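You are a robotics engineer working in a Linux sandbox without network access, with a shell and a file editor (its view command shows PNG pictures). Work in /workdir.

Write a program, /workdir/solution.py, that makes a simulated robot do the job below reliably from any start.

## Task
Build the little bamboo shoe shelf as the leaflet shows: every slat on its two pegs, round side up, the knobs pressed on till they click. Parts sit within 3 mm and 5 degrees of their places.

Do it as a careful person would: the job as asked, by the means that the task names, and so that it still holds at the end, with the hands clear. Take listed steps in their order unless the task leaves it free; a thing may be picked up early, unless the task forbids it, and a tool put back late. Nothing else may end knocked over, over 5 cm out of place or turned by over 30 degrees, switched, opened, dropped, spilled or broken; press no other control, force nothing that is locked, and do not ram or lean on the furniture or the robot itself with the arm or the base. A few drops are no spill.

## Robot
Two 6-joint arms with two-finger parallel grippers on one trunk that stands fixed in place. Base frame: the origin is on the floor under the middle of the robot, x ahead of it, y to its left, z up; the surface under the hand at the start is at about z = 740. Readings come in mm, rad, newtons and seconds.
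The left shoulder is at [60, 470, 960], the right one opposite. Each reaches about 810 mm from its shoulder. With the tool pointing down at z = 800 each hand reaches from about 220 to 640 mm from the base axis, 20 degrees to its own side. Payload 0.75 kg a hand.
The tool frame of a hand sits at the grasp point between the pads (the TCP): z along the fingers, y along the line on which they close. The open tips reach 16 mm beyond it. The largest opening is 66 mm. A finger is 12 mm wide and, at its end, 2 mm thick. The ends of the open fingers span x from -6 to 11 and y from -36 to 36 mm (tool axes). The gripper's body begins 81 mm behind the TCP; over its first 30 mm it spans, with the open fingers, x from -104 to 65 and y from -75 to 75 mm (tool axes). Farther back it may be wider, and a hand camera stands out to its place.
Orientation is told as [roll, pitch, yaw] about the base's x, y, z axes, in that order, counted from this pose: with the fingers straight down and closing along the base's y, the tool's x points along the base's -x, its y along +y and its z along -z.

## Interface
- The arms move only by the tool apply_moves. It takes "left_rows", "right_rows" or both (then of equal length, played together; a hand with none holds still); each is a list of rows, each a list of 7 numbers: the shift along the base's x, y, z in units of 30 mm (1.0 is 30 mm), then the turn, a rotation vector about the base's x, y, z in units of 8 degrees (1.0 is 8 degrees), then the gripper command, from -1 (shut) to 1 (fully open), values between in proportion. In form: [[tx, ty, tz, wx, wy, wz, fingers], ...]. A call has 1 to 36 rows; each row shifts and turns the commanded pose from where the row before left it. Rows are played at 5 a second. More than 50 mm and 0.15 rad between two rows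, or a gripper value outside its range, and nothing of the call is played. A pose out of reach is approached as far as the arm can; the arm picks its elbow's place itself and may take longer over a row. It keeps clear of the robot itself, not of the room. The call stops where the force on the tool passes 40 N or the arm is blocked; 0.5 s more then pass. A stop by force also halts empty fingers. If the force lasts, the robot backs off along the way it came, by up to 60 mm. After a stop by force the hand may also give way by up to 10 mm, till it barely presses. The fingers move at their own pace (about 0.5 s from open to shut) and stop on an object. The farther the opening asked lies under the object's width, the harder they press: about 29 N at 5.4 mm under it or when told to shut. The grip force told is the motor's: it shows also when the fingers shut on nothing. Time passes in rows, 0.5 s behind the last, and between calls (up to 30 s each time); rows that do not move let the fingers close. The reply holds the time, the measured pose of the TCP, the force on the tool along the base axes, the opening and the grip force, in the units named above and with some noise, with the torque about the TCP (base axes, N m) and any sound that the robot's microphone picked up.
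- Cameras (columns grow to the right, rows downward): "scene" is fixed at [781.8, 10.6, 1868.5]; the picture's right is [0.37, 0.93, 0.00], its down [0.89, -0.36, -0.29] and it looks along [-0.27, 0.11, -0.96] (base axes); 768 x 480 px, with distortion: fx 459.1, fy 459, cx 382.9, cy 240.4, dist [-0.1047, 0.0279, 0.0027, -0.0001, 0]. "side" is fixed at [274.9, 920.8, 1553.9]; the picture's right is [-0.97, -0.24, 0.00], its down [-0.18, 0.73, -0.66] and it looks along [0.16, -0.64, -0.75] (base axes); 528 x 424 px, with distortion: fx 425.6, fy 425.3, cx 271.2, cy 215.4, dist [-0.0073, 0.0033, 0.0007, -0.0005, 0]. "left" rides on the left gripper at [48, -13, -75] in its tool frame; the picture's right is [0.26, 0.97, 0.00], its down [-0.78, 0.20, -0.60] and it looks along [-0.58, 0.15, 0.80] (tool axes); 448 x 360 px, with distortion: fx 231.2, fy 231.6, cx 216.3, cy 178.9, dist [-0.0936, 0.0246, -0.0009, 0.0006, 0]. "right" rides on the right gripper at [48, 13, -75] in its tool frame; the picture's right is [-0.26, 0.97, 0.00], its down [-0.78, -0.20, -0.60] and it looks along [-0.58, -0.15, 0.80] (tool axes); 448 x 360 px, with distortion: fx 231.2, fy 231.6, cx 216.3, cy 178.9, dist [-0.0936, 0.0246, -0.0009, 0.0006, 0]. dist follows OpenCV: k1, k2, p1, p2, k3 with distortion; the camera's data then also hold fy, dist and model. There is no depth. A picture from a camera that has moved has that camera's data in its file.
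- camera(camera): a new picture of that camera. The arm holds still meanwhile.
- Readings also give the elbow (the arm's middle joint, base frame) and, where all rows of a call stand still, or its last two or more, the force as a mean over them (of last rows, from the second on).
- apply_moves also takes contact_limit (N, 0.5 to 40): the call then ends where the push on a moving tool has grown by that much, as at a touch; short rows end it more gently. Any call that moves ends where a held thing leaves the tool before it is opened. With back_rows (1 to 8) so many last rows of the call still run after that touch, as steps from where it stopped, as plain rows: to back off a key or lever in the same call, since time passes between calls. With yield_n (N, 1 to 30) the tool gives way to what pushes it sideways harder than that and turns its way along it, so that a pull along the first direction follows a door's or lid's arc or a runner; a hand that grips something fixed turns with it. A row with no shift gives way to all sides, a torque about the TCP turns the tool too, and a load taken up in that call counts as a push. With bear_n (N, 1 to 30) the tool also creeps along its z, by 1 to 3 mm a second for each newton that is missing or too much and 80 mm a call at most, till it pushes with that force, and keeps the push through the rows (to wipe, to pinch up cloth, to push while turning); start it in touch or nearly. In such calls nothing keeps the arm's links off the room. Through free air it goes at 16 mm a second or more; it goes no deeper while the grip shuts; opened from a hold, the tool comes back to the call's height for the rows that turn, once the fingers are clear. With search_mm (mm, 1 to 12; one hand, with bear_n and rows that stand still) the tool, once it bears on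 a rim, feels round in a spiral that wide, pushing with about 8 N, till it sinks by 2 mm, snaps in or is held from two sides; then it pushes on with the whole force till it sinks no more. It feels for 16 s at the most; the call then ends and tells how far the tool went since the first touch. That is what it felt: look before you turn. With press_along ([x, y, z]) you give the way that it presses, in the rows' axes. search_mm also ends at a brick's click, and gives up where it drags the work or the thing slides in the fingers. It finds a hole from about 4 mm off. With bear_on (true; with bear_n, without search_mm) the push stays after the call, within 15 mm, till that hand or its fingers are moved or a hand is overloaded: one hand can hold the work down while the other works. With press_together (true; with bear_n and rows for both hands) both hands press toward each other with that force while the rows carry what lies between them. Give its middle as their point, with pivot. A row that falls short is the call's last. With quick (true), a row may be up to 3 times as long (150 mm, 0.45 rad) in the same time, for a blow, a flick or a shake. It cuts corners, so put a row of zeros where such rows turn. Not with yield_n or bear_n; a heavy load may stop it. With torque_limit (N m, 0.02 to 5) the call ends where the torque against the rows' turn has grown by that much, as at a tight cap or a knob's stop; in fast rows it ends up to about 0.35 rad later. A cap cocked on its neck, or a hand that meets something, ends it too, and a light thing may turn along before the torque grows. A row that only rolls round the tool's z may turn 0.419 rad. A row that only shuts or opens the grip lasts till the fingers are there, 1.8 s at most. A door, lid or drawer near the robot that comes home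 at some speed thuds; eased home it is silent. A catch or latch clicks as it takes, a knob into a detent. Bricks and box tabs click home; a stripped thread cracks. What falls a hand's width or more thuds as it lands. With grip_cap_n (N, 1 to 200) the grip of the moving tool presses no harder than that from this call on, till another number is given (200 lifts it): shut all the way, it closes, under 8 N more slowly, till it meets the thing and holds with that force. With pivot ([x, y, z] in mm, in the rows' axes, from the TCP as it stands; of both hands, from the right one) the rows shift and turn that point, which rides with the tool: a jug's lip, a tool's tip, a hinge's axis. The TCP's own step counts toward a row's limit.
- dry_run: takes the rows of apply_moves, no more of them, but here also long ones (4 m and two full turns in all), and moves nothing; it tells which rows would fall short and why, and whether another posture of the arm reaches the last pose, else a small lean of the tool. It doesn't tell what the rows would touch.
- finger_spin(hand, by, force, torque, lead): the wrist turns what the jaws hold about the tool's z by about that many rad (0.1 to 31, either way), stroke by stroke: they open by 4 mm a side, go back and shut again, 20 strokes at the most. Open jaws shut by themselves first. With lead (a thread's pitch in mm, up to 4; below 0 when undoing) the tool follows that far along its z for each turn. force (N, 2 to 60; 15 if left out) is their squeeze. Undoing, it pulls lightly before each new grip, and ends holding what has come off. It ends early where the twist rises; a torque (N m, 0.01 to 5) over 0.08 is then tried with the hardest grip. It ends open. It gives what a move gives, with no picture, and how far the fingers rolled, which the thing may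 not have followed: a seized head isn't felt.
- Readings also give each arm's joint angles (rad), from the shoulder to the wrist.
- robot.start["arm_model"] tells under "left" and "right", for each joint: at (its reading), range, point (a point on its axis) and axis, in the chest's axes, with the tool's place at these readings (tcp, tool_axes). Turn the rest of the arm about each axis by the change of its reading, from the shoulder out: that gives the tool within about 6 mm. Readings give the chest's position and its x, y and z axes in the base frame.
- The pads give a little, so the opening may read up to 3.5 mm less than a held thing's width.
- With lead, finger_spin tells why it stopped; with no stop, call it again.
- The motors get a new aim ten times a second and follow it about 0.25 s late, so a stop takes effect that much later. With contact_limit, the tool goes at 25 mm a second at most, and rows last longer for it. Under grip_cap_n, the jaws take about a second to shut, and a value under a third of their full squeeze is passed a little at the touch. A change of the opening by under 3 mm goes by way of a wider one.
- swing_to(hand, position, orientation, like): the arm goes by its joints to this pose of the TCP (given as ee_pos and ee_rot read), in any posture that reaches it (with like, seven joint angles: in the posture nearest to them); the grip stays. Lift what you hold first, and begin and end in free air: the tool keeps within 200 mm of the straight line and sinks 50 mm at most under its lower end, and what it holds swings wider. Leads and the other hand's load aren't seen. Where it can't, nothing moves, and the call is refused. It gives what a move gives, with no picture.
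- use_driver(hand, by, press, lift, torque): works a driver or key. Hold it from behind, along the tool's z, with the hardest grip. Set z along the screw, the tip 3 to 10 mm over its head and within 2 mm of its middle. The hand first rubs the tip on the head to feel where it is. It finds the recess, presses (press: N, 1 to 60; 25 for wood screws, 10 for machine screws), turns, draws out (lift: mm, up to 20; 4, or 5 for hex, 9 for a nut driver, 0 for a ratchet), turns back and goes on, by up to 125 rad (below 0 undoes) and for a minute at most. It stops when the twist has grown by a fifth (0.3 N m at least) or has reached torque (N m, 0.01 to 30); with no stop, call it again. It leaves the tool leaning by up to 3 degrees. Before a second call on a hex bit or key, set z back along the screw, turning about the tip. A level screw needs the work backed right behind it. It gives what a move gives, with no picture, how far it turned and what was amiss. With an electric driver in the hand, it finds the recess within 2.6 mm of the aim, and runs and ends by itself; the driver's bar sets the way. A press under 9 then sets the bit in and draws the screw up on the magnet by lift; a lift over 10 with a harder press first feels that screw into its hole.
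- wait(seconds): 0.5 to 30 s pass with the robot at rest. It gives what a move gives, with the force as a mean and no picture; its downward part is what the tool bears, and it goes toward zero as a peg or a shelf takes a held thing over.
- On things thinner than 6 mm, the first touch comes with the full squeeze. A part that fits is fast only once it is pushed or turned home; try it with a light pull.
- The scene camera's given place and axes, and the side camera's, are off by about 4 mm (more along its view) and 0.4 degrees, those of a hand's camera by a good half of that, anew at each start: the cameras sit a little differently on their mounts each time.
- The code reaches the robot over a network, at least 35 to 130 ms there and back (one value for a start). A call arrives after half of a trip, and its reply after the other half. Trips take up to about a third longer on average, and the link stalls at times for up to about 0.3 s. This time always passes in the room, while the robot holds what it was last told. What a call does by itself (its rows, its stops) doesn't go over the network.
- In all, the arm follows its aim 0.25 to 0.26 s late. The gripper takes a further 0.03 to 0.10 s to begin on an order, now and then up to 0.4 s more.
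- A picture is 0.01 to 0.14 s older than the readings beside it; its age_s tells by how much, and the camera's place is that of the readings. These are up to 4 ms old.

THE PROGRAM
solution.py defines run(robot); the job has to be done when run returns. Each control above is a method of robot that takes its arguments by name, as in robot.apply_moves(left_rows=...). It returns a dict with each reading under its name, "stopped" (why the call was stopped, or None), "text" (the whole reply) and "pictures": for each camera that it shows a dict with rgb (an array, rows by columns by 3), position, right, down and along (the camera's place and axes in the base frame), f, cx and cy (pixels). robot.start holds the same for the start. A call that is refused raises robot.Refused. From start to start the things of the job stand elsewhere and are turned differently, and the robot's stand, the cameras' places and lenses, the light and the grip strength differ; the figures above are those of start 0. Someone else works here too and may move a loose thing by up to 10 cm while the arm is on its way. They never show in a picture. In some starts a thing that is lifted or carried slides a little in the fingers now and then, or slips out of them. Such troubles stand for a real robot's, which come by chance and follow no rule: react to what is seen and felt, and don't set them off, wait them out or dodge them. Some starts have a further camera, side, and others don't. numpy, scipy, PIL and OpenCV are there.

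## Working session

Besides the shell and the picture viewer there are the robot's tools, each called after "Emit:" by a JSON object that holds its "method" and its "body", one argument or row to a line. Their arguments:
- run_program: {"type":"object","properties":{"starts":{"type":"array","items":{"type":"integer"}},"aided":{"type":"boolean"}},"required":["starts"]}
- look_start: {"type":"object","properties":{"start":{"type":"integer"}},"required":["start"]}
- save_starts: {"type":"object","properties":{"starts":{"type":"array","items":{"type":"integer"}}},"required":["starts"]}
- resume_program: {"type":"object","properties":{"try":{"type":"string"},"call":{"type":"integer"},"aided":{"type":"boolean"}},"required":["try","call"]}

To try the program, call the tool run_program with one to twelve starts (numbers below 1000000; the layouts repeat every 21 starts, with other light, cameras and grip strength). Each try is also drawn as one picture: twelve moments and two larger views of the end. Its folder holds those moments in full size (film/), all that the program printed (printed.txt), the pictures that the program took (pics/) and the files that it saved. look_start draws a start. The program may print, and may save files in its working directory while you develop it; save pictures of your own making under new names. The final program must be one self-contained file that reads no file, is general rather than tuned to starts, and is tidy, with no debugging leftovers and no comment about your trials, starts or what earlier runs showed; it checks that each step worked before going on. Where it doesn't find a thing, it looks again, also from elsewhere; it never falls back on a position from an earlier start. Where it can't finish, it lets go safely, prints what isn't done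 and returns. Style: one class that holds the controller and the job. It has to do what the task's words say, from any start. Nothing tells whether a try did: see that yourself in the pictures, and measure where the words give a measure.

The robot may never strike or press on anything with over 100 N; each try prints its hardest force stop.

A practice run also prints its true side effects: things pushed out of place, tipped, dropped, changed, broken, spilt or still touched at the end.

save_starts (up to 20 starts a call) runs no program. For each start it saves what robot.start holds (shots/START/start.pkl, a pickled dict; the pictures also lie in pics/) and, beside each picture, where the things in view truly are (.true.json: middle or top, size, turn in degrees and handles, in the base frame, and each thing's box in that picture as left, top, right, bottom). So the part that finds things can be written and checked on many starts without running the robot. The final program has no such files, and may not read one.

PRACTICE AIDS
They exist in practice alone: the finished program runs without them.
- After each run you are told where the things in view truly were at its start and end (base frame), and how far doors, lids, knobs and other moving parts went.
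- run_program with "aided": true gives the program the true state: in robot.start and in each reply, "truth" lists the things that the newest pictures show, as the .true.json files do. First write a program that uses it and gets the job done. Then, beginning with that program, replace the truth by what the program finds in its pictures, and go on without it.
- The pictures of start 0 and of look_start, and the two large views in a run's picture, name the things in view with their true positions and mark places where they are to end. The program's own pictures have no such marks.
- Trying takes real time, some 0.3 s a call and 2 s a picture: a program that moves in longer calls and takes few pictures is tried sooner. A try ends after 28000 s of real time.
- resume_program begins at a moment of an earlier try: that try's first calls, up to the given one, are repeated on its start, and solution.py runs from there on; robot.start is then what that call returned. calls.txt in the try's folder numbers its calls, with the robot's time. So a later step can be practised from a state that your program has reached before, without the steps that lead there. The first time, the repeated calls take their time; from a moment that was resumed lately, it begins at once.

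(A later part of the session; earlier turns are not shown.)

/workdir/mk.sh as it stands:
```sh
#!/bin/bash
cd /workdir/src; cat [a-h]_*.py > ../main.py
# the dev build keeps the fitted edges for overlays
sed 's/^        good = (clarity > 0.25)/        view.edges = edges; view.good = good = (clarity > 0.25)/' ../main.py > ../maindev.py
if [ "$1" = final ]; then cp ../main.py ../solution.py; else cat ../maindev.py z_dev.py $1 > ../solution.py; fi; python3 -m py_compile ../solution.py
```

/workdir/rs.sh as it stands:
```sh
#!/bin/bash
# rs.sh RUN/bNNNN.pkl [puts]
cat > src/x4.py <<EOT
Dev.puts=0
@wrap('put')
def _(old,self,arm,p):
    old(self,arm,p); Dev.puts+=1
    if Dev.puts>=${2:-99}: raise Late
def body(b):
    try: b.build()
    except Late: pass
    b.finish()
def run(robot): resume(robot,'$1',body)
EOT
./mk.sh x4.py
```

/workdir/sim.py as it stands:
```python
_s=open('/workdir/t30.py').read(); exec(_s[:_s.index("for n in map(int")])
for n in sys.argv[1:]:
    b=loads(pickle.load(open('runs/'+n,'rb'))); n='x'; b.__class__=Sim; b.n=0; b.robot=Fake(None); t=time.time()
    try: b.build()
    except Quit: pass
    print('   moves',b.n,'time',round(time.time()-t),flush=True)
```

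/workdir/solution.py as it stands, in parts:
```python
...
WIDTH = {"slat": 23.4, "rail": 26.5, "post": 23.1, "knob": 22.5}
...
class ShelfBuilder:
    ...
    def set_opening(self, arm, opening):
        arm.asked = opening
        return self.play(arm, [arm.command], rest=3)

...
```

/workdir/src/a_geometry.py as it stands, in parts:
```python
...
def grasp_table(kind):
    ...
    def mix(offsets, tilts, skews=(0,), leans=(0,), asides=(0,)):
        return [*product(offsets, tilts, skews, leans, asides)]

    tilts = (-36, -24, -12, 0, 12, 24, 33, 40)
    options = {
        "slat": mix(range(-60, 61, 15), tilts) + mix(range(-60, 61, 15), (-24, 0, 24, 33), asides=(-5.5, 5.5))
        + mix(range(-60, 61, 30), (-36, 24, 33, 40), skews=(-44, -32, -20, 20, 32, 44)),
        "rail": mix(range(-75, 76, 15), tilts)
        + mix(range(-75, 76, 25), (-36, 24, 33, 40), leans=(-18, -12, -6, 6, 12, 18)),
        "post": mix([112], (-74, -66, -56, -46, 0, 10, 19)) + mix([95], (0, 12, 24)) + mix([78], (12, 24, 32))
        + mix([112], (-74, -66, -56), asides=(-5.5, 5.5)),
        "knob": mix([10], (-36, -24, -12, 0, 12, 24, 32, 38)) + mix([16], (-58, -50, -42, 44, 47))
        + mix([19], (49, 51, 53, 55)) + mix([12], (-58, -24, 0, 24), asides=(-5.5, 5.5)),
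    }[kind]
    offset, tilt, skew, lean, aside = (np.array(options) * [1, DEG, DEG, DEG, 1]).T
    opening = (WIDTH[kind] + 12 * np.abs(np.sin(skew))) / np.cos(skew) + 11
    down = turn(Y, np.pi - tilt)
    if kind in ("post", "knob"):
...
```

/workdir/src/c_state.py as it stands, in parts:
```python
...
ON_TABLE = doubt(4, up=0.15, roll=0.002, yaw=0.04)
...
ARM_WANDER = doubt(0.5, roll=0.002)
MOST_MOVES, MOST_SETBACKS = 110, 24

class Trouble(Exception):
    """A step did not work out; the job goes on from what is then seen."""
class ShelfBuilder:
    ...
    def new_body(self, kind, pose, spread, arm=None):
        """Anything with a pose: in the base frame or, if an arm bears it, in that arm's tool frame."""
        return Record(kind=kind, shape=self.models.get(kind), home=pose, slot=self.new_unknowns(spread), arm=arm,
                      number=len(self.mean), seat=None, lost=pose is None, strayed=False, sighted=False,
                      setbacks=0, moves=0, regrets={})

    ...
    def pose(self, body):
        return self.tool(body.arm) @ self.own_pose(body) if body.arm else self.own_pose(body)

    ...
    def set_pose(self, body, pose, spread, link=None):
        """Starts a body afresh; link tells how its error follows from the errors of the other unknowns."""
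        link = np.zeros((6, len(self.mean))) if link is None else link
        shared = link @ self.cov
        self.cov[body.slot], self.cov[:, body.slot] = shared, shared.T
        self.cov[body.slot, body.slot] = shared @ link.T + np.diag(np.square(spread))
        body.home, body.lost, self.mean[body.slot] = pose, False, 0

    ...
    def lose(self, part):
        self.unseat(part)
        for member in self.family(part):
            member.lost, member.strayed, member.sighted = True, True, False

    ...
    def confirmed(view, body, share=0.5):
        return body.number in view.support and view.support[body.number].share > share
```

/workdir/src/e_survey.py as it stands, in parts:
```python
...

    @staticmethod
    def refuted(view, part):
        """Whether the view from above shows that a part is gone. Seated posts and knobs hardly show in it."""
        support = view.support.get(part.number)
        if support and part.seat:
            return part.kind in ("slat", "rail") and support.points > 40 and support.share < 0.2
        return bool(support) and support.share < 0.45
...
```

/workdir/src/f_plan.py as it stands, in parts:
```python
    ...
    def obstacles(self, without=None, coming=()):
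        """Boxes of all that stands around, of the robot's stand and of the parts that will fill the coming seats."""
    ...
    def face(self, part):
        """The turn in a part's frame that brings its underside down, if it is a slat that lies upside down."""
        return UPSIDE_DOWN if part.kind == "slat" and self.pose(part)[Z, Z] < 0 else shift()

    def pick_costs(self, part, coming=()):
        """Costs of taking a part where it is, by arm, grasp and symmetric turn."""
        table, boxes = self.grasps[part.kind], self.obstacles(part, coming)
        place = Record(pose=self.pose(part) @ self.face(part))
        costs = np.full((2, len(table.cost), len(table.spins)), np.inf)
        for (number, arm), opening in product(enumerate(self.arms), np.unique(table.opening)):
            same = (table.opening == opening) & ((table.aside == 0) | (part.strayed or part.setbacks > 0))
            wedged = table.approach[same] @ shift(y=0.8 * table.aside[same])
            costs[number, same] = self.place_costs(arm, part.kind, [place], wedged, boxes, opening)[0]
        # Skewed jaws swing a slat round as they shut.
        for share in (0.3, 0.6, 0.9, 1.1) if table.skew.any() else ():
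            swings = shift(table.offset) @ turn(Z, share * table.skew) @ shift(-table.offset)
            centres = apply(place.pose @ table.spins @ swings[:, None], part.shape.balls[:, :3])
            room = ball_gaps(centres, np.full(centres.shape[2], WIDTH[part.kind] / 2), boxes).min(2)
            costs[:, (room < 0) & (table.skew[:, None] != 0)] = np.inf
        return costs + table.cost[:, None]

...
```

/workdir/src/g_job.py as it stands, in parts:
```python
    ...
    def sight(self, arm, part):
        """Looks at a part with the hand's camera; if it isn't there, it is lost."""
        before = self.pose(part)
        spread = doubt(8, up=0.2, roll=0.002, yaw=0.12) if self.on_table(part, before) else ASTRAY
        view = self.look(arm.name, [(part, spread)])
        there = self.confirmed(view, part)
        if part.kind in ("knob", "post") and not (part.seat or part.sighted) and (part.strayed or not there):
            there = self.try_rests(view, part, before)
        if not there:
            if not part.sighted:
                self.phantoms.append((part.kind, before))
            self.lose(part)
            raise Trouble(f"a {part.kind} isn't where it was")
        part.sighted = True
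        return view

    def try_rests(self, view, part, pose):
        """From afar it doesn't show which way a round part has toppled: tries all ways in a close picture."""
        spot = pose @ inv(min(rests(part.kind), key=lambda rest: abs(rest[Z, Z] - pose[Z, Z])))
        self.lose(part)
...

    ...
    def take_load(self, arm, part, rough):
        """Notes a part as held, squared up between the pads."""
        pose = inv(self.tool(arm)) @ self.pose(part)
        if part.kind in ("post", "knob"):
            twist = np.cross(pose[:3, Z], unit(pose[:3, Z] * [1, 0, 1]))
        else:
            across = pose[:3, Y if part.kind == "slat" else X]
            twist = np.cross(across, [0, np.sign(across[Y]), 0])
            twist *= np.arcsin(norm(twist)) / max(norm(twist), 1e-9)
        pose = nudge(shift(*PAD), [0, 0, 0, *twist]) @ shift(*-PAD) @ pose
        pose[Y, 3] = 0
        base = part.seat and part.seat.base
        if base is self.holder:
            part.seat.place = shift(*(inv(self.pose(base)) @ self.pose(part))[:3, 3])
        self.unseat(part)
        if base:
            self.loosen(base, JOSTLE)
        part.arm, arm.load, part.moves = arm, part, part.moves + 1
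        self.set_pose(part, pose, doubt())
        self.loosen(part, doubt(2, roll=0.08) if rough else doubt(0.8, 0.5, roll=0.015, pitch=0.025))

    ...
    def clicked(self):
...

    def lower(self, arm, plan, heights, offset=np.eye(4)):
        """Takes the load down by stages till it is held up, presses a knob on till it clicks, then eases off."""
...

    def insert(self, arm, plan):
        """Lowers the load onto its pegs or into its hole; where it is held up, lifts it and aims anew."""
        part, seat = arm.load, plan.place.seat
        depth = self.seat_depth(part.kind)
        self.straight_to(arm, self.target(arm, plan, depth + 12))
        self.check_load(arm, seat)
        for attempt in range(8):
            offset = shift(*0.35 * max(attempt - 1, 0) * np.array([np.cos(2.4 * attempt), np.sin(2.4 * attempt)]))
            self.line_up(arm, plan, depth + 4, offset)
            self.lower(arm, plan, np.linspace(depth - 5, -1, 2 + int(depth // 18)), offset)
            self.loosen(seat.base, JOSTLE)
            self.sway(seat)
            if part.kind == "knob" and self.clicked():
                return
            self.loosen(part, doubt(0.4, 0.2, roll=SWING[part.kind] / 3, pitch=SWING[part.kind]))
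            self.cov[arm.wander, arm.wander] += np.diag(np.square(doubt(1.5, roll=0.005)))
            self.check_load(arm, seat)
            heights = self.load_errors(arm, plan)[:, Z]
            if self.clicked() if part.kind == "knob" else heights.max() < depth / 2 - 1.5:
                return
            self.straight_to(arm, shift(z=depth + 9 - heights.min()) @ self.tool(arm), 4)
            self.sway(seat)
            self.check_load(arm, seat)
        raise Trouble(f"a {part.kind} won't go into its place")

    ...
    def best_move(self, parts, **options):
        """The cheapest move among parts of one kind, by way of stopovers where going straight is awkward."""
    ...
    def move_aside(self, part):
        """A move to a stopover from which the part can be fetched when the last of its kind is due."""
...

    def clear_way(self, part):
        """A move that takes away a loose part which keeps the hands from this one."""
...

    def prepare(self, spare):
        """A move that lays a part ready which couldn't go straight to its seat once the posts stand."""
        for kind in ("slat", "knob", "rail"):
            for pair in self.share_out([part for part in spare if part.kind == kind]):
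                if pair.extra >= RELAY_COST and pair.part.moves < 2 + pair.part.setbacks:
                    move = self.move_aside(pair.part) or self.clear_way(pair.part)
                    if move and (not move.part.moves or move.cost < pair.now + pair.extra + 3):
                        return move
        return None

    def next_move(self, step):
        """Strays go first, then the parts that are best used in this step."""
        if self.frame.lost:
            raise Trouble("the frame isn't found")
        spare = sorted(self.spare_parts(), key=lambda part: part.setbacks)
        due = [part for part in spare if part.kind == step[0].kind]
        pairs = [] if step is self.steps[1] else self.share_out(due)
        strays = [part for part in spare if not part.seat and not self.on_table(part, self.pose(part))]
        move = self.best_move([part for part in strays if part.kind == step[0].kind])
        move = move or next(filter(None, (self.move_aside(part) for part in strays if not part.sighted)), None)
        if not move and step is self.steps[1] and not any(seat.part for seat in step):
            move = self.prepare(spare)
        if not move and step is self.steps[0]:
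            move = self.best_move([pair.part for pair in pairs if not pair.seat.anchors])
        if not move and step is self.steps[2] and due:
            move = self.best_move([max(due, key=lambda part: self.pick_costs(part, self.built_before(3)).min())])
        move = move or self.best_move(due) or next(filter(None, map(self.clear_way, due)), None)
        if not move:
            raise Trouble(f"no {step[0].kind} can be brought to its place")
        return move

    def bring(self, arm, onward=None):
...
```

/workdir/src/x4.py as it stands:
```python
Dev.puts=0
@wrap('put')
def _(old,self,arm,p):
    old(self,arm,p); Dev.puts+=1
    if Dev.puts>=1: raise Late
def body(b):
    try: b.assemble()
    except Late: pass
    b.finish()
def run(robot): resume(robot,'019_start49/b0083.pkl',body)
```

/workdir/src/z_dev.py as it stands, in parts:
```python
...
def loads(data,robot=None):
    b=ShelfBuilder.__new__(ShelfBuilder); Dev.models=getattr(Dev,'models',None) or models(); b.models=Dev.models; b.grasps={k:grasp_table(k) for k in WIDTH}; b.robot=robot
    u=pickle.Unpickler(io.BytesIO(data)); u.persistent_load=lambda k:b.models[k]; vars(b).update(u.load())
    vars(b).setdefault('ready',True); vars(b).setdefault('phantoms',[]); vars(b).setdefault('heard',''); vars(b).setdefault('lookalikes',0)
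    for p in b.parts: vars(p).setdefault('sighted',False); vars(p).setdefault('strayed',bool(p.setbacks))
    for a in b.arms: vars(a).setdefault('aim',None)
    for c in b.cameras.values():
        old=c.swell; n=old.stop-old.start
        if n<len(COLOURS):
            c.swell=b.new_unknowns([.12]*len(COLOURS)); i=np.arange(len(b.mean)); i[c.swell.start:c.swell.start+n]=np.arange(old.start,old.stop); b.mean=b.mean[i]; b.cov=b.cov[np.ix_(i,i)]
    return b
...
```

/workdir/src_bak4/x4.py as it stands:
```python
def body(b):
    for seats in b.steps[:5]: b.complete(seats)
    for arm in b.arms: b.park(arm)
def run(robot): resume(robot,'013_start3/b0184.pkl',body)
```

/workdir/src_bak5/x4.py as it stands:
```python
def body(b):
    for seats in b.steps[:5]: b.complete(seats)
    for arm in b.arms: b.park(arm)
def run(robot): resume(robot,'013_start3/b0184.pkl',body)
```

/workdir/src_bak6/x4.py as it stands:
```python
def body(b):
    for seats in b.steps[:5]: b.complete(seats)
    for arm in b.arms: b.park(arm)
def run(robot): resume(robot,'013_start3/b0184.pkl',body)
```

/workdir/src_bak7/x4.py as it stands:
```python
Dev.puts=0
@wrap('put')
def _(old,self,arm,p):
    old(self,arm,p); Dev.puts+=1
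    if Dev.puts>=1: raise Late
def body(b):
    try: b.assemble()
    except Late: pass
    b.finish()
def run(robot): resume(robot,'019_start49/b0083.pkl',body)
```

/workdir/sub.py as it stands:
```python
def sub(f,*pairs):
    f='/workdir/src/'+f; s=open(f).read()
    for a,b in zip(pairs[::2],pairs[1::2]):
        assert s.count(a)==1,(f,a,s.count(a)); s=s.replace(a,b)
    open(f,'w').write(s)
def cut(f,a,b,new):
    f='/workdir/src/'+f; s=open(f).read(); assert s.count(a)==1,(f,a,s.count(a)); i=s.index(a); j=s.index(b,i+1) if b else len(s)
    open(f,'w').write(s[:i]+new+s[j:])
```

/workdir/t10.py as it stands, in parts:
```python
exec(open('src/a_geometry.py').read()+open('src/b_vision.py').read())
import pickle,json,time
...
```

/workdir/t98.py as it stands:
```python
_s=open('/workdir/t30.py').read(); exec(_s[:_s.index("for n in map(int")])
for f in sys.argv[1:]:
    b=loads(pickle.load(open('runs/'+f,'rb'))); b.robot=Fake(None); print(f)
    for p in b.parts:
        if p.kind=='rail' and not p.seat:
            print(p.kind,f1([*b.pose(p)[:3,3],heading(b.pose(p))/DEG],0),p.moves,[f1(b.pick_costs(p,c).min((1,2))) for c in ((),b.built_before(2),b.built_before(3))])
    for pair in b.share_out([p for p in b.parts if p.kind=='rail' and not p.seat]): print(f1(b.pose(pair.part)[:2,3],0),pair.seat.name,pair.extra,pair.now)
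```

```bash
cd /workdir && cat > e.py <<'EOF'
from sub import *
sub('a_geometry.py',
'''        + mix(range(-75, 76, 25), (-36, 24, 33, 40), leans=(-18, -12, -6, 6, 12, 18)),
''','''        + mix((-85, *range(-75, 76, 25), 85), (-36, -24, 18, 24, 28, 33, 40),
              leans=(-18, -12, -9, -6, -3, 3, 6, 9, 12, 18)),
''')
sub('c_state.py','setbacks=0, moves=0, regrets={})','setbacks=0, moves=0, leeway=0.0, regrets={})',
'''    @staticmethod
    def on_table(part, pose):
''','''    def dismiss(self, part, pose):
        """Takes a part as lost; if it was never seen from close by, something else at this pose passed for it."""
        if not part.sighted:
            self.phantoms.append((part.kind, pose))
        self.lose(part)

    @staticmethod
    def on_table(part, pose):
''')
sub('e_survey.py',
'''    @staticmethod
    def refuted(view, part):
        """Whether the view from above shows that a part is gone. Seated posts and knobs hardly show in it."""
        support = view.support.get(part.number)
        if support and part.seat:
''','''    def refuted(self, view, part):
        """Whether the view from above shows that a part is gone. Posts and knobs on the shelf hardly show in it."""
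        support = view.support.get(part.number)
        if support and (part.seat or part.kind == "knob" and part.sighted and not self.on_table(part, self.pose(part))):
''')
sub('f_plan.py',
'''        table, boxes = self.grasps[part.kind], self.obstacles(part, coming)
        place = Record(pose=self.pose(part) @ self.face(part))
''','''        table, place = self.grasps[part.kind], Record(pose=self.pose(part) @ self.face(part))
        boxes = [(pose, half - part.leeway) for pose, half in self.obstacles(part, coming)]
''',
'''((table.aside == 0) | (part.strayed or part.setbacks > 0))''','''((table.aside == 0) | (part.strayed or part.setbacks + part.leeway > 0))''')
sub('g_job.py',
'''        there = self.confirmed(view, part)
        if part.kind in ("knob", "post") and not (part.seat or part.sighted) and (part.strayed or not there):
            there = self.try_rests(view, part, before)
        if not there:
            if not part.sighted:
                self.phantoms.append((part.kind, before))
            self.lose(part)
            raise Trouble(f"a {part.kind} isn't where it was")
''','''        there, seen = self.confirmed(view, part), self.pose(part)
        unsure = not there or part.strayed and self.on_table(part, before)
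        if part.kind in ("knob", "post") and unsure and not (part.seat or part.sighted):
            if self.try_rests(view, part, before):
                there = True
            elif there:
                self.set_pose(part, seen, ON_TABLE)
        if not there:
            self.dismiss(part, before)
            raise Trouble(f"a {part.kind} isn't where it was")
''',
'''        part.arm, arm.load, part.moves = arm, part, part.moves + 1
''','''        part.arm, arm.load, part.moves, part.leeway = arm, part, part.moves + 1, 0.0
''',
'''    def prepare(self, spare):
''','''    def squeeze_in(self, part):
        """Lets the hand brush the neighbours of a part that no grasp reaches otherwise; tells whether that helps."""
        while np.isinf(self.pick_costs(part).min()):
            if part.leeway >= MOST_LEEWAY:
                return False
            part.leeway += MOST_LEEWAY / 3
        return part.leeway > 0

    def prepare(self, spare):
''',
'''                    move = self.move_aside(pair.part) or self.clear_way(pair.part)
''','''                    move = self.move_aside(pair.part) or self.clear_way(pair.part)
                    move = move or self.squeeze_in(pair.part) and self.move_aside(pair.part)
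''',
'''        if not move:
            raise Trouble(f"no {step[0].kind} can be brought to its place")
        return move
''','''        move = move or self.best_move([part for part in due if self.squeeze_in(part)])
        if not move:
            self.search_anew(due)
            raise Trouble(f"no {step[0].kind} can be brought to its place")
        return move

    def search_anew(self, due):
        """Gives up strays that may be lookalikes or, if there are none, allows again the places ruled out before."""
        doubtful = [part for part in due if part.strayed and not part.sighted]
        for part in doubtful:
            self.dismiss(part, self.pose(part))
        if not doubtful:
            self.phantoms = []
''')
sub('c_state.py','MOST_MOVES, MOST_SETBACKS = 110, 24','MOST_MOVES, MOST_SETBACKS, MOST_LEEWAY = 110, 24, 4.5')
sub('z_dev.py',"vars(p).setdefault('sighted',False);","vars(p).setdefault('sighted',False); vars(p).setdefault('leeway',0.0);")
EOF
python3 e.py && ./mk.sh x2.py && awk 'length>120{print FILENAME": "FNR": "length}' src/[a-h]_*.py; export OMP_NUM_THREADS=1; (V=1 CAP=12 python3 sim.py 022_start66/b0144.pkl > o1.txt 2>&1 &); python3 t98.py 022_start66/b0144.pkl 022_start66/b0267.pkl; sleep 100; cat o1.txt
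```

```text
022_start66/b0144.pkl
rail [287 34 740 -4] 0 ['[0.0 0.0]', '[0.0 0.0]', '[0.0 0.0]']
rail [589 41 740 0] 0 ['[9.5 inf]', '[inf inf]', '[inf inf]']
[287 34] ('frame', np.float64(-68.0), np.float64(0.0), np.float64(145.8)) 0.2421687712295179 0.0
[589 41] ('frame', np.float64(68.0), np.float64(0.0), np.float64(145.8)) inf 9.462797111234487
022_start66/b0267.pkl
rail [287 34 740 -4] 0 ['[0.0 0.0]', '[0.0 0.0]', '[0.0 0.0]']
rail [588 41 740 0] 0 ['[inf inf]', '[inf inf]', '[inf inf]']
[287 34] ('frame', np.float64(-68.0), np.float64(0.0), np.float64(145.8)) 0.2341413841058934 0.0
[588 41] ('frame', np.float64(68.0), np.float64(0.0), np.float64(145.8)) inf 30.0
   1 k[532 -188]R c6 t0 e1.1>T[337 -20 0] e1.2
   2 r[589 41]L c27 t-24 rough e0.8>T[463 29 1] e1.4
   3 p[505 264]L c4 t-56 e2.2>f[68 -145] e0.8
   4 p[514 319]L c1 t-46 e2.1>f[-68 -145] e1.2
   5 p[523 375]L c0 t10 e1.6>f[68 145] e1.1
   6 p[531 430]L c0 t0 e1.4>f[-68 145] e1.6
   7 r[463 29]L c6 t-12 e1.0>f[-68 0] e1.2
   8 r[287 34]L c6 t-36 rough e2.1>f[68 0] e1.0
   9 k[647 -200]R c1 t-24 e1.0>f[68 -145] e1.2
   10 k[501 -269]R c0 t0 e1.5>f[-68 -145] e1.3
   11 k[337 -20]L c1 t-24 e1.5>f[68 145] e1.4
   12 k[682 -261]R c4 t53 e1.3>f[-68 145] e0.9
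   CAP
   moves 12 time 37
```

```bash
cd /workdir && ./rs.sh 022_start68/b0524.pkl 1; grep -n "^52[0-9] " runs/022_start68/calls.txt | head -8
```

```text
520:520 1558.5 s apply_moves
521:521 1560.5 s apply_moves
522:522 1567.2 s apply_moves
523:523 1567.4 s camera
524:524 1570.3 s camera
525:525 1581.1 s apply_moves
526:526 1581.9 s apply_moves
527:527 1582.0 s camera
```

Emit:
{"method": "resume_program", "body": {
  "try": "022_start68",
  "call": 524
}}

```text
start 68: the program ran to its end; ended at 3117 s after 383 calls; force stops 0; side effects: br post0 on the floor; picture: runs/023_start68/film.png
truly, at the start (base frame, mm): shelf frame middle [441.0, 80.0, 763.0], turned -91.0 degrees; bamboo slat middle [367.0, 283.0, 744.0], turned -92.0 degrees; bamboo slat middle [342.0, -129.0, 744.0], turned -87.0 degrees; bamboo slat middle [329.0, 331.0, 744.0], turned -91.0 degrees; bamboo slat middle [362.0, -172.0, 744.0], turned -90.0 degrees; bamboo slat middle [328.0, 404.0, 744.0], turned 89.0 degrees; bamboo slat middle [576.0, -352.0, 744.0], turned 166.0 degrees; bamboo slat middle [324.0, 461.0, 744.0], turned -90.0 degrees; bamboo slat middle [371.0, -292.0, 744.0], turned -90.0 degrees; bamboo slat middle [358.0, 513.0, 744.0], turned -86.0 degrees; bamboo slat middle [436.0, -353.0, 744.0], turned -89.0 degrees; top rail middle [278.0, 82.0, 755.0], turned -88.0 degrees; top rail middle [591.0, 78.0, 755.0], turned -82.0 degrees; bamboo post middle [515.0, 478.0, 829.0], turned -77.0 degrees; bamboo post middle [527.0, 423.0, 829.0], turned -77.0 degrees; bamboo post middle [540.0, 369.0, 829.0], turned -77.0 degrees
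truly, at the end (base frame, mm): shelf frame middle [440.0, 80.0, 763.0], turned -91.0 degrees; bamboo slat middle [442.0, 180.0, 780.0], turned -91.0 degrees; bamboo slat middle [342.0, -129.0, 744.0], turned -87.0 degrees; bamboo slat middle [329.0, 331.0, 744.0], turned -91.0 degrees; bamboo slat middle [439.0, -20.0, 780.0], turned -91.0 degrees; bamboo slat middle [328.0, 404.0, 744.0], turned 89.0 degrees; bamboo slat middle [439.0, 30.0, 780.0], turned 89.0 degrees; bamboo slat middle [324.0, 461.0, 744.0], turned -90.0 degrees; bamboo slat middle [369.0, -304.0, 744.0], turned -95.0 degrees; bamboo slat middle [441.0, 130.0, 780.0], turned -91.0 degrees; bamboo slat middle [441.0, 80.0, 780.0], turned -90.0 degrees; top rail middle [378.0, 70.0, 801.0], turned 89.0 degrees; top rail middle [509.0, 79.0, 901.0], turned -91.0 degrees; bamboo post middle [192.0, 244.0, 12.0], turned -138.0 degrees; bamboo post middle [510.0, 224.0, 840.0], turned -91.0 degrees; bamboo post middle [678.0, 70.0, 752.0], turned 169.0 degrees
Setback: a knob isn't where it was
Setback: the held rail can't be made out
Setback: the held rail can't be made out
Setback: the held rail can't be made out
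Setback: the held rail can't be made out
Setback: a rail isn't where it was
Setback: a rail isn't where it was
Setback: a rail hasn't gone home
Setback: a rail isn't where it was
Setback: a rail isn't where it was
Setback: a rail isn't where it was
Setback: a rail isn't where it was
Setback: a rail isn't where it was
Setback: a rail isn't where it was
Setback: a rail isn't where it was
Setback: a rail isn't where it was
Setback: a rail isn't where it was
Setback: a rail isn't where it was
Setback: a rail isn't where it was
Setback: a rail isn't where it was
Setback: a rail isn't where it was
Setback: a rail isn't where it was
Setback: a rail isn't where it was
Setback: a rail isn't where it was
Not done: 1 of the 2 top rails.
Not done: 1 of the 4 knobs.
Not done: 5 of the 5 upper slats.
seated [5, 4, 1, 3, 0] calls 907
```

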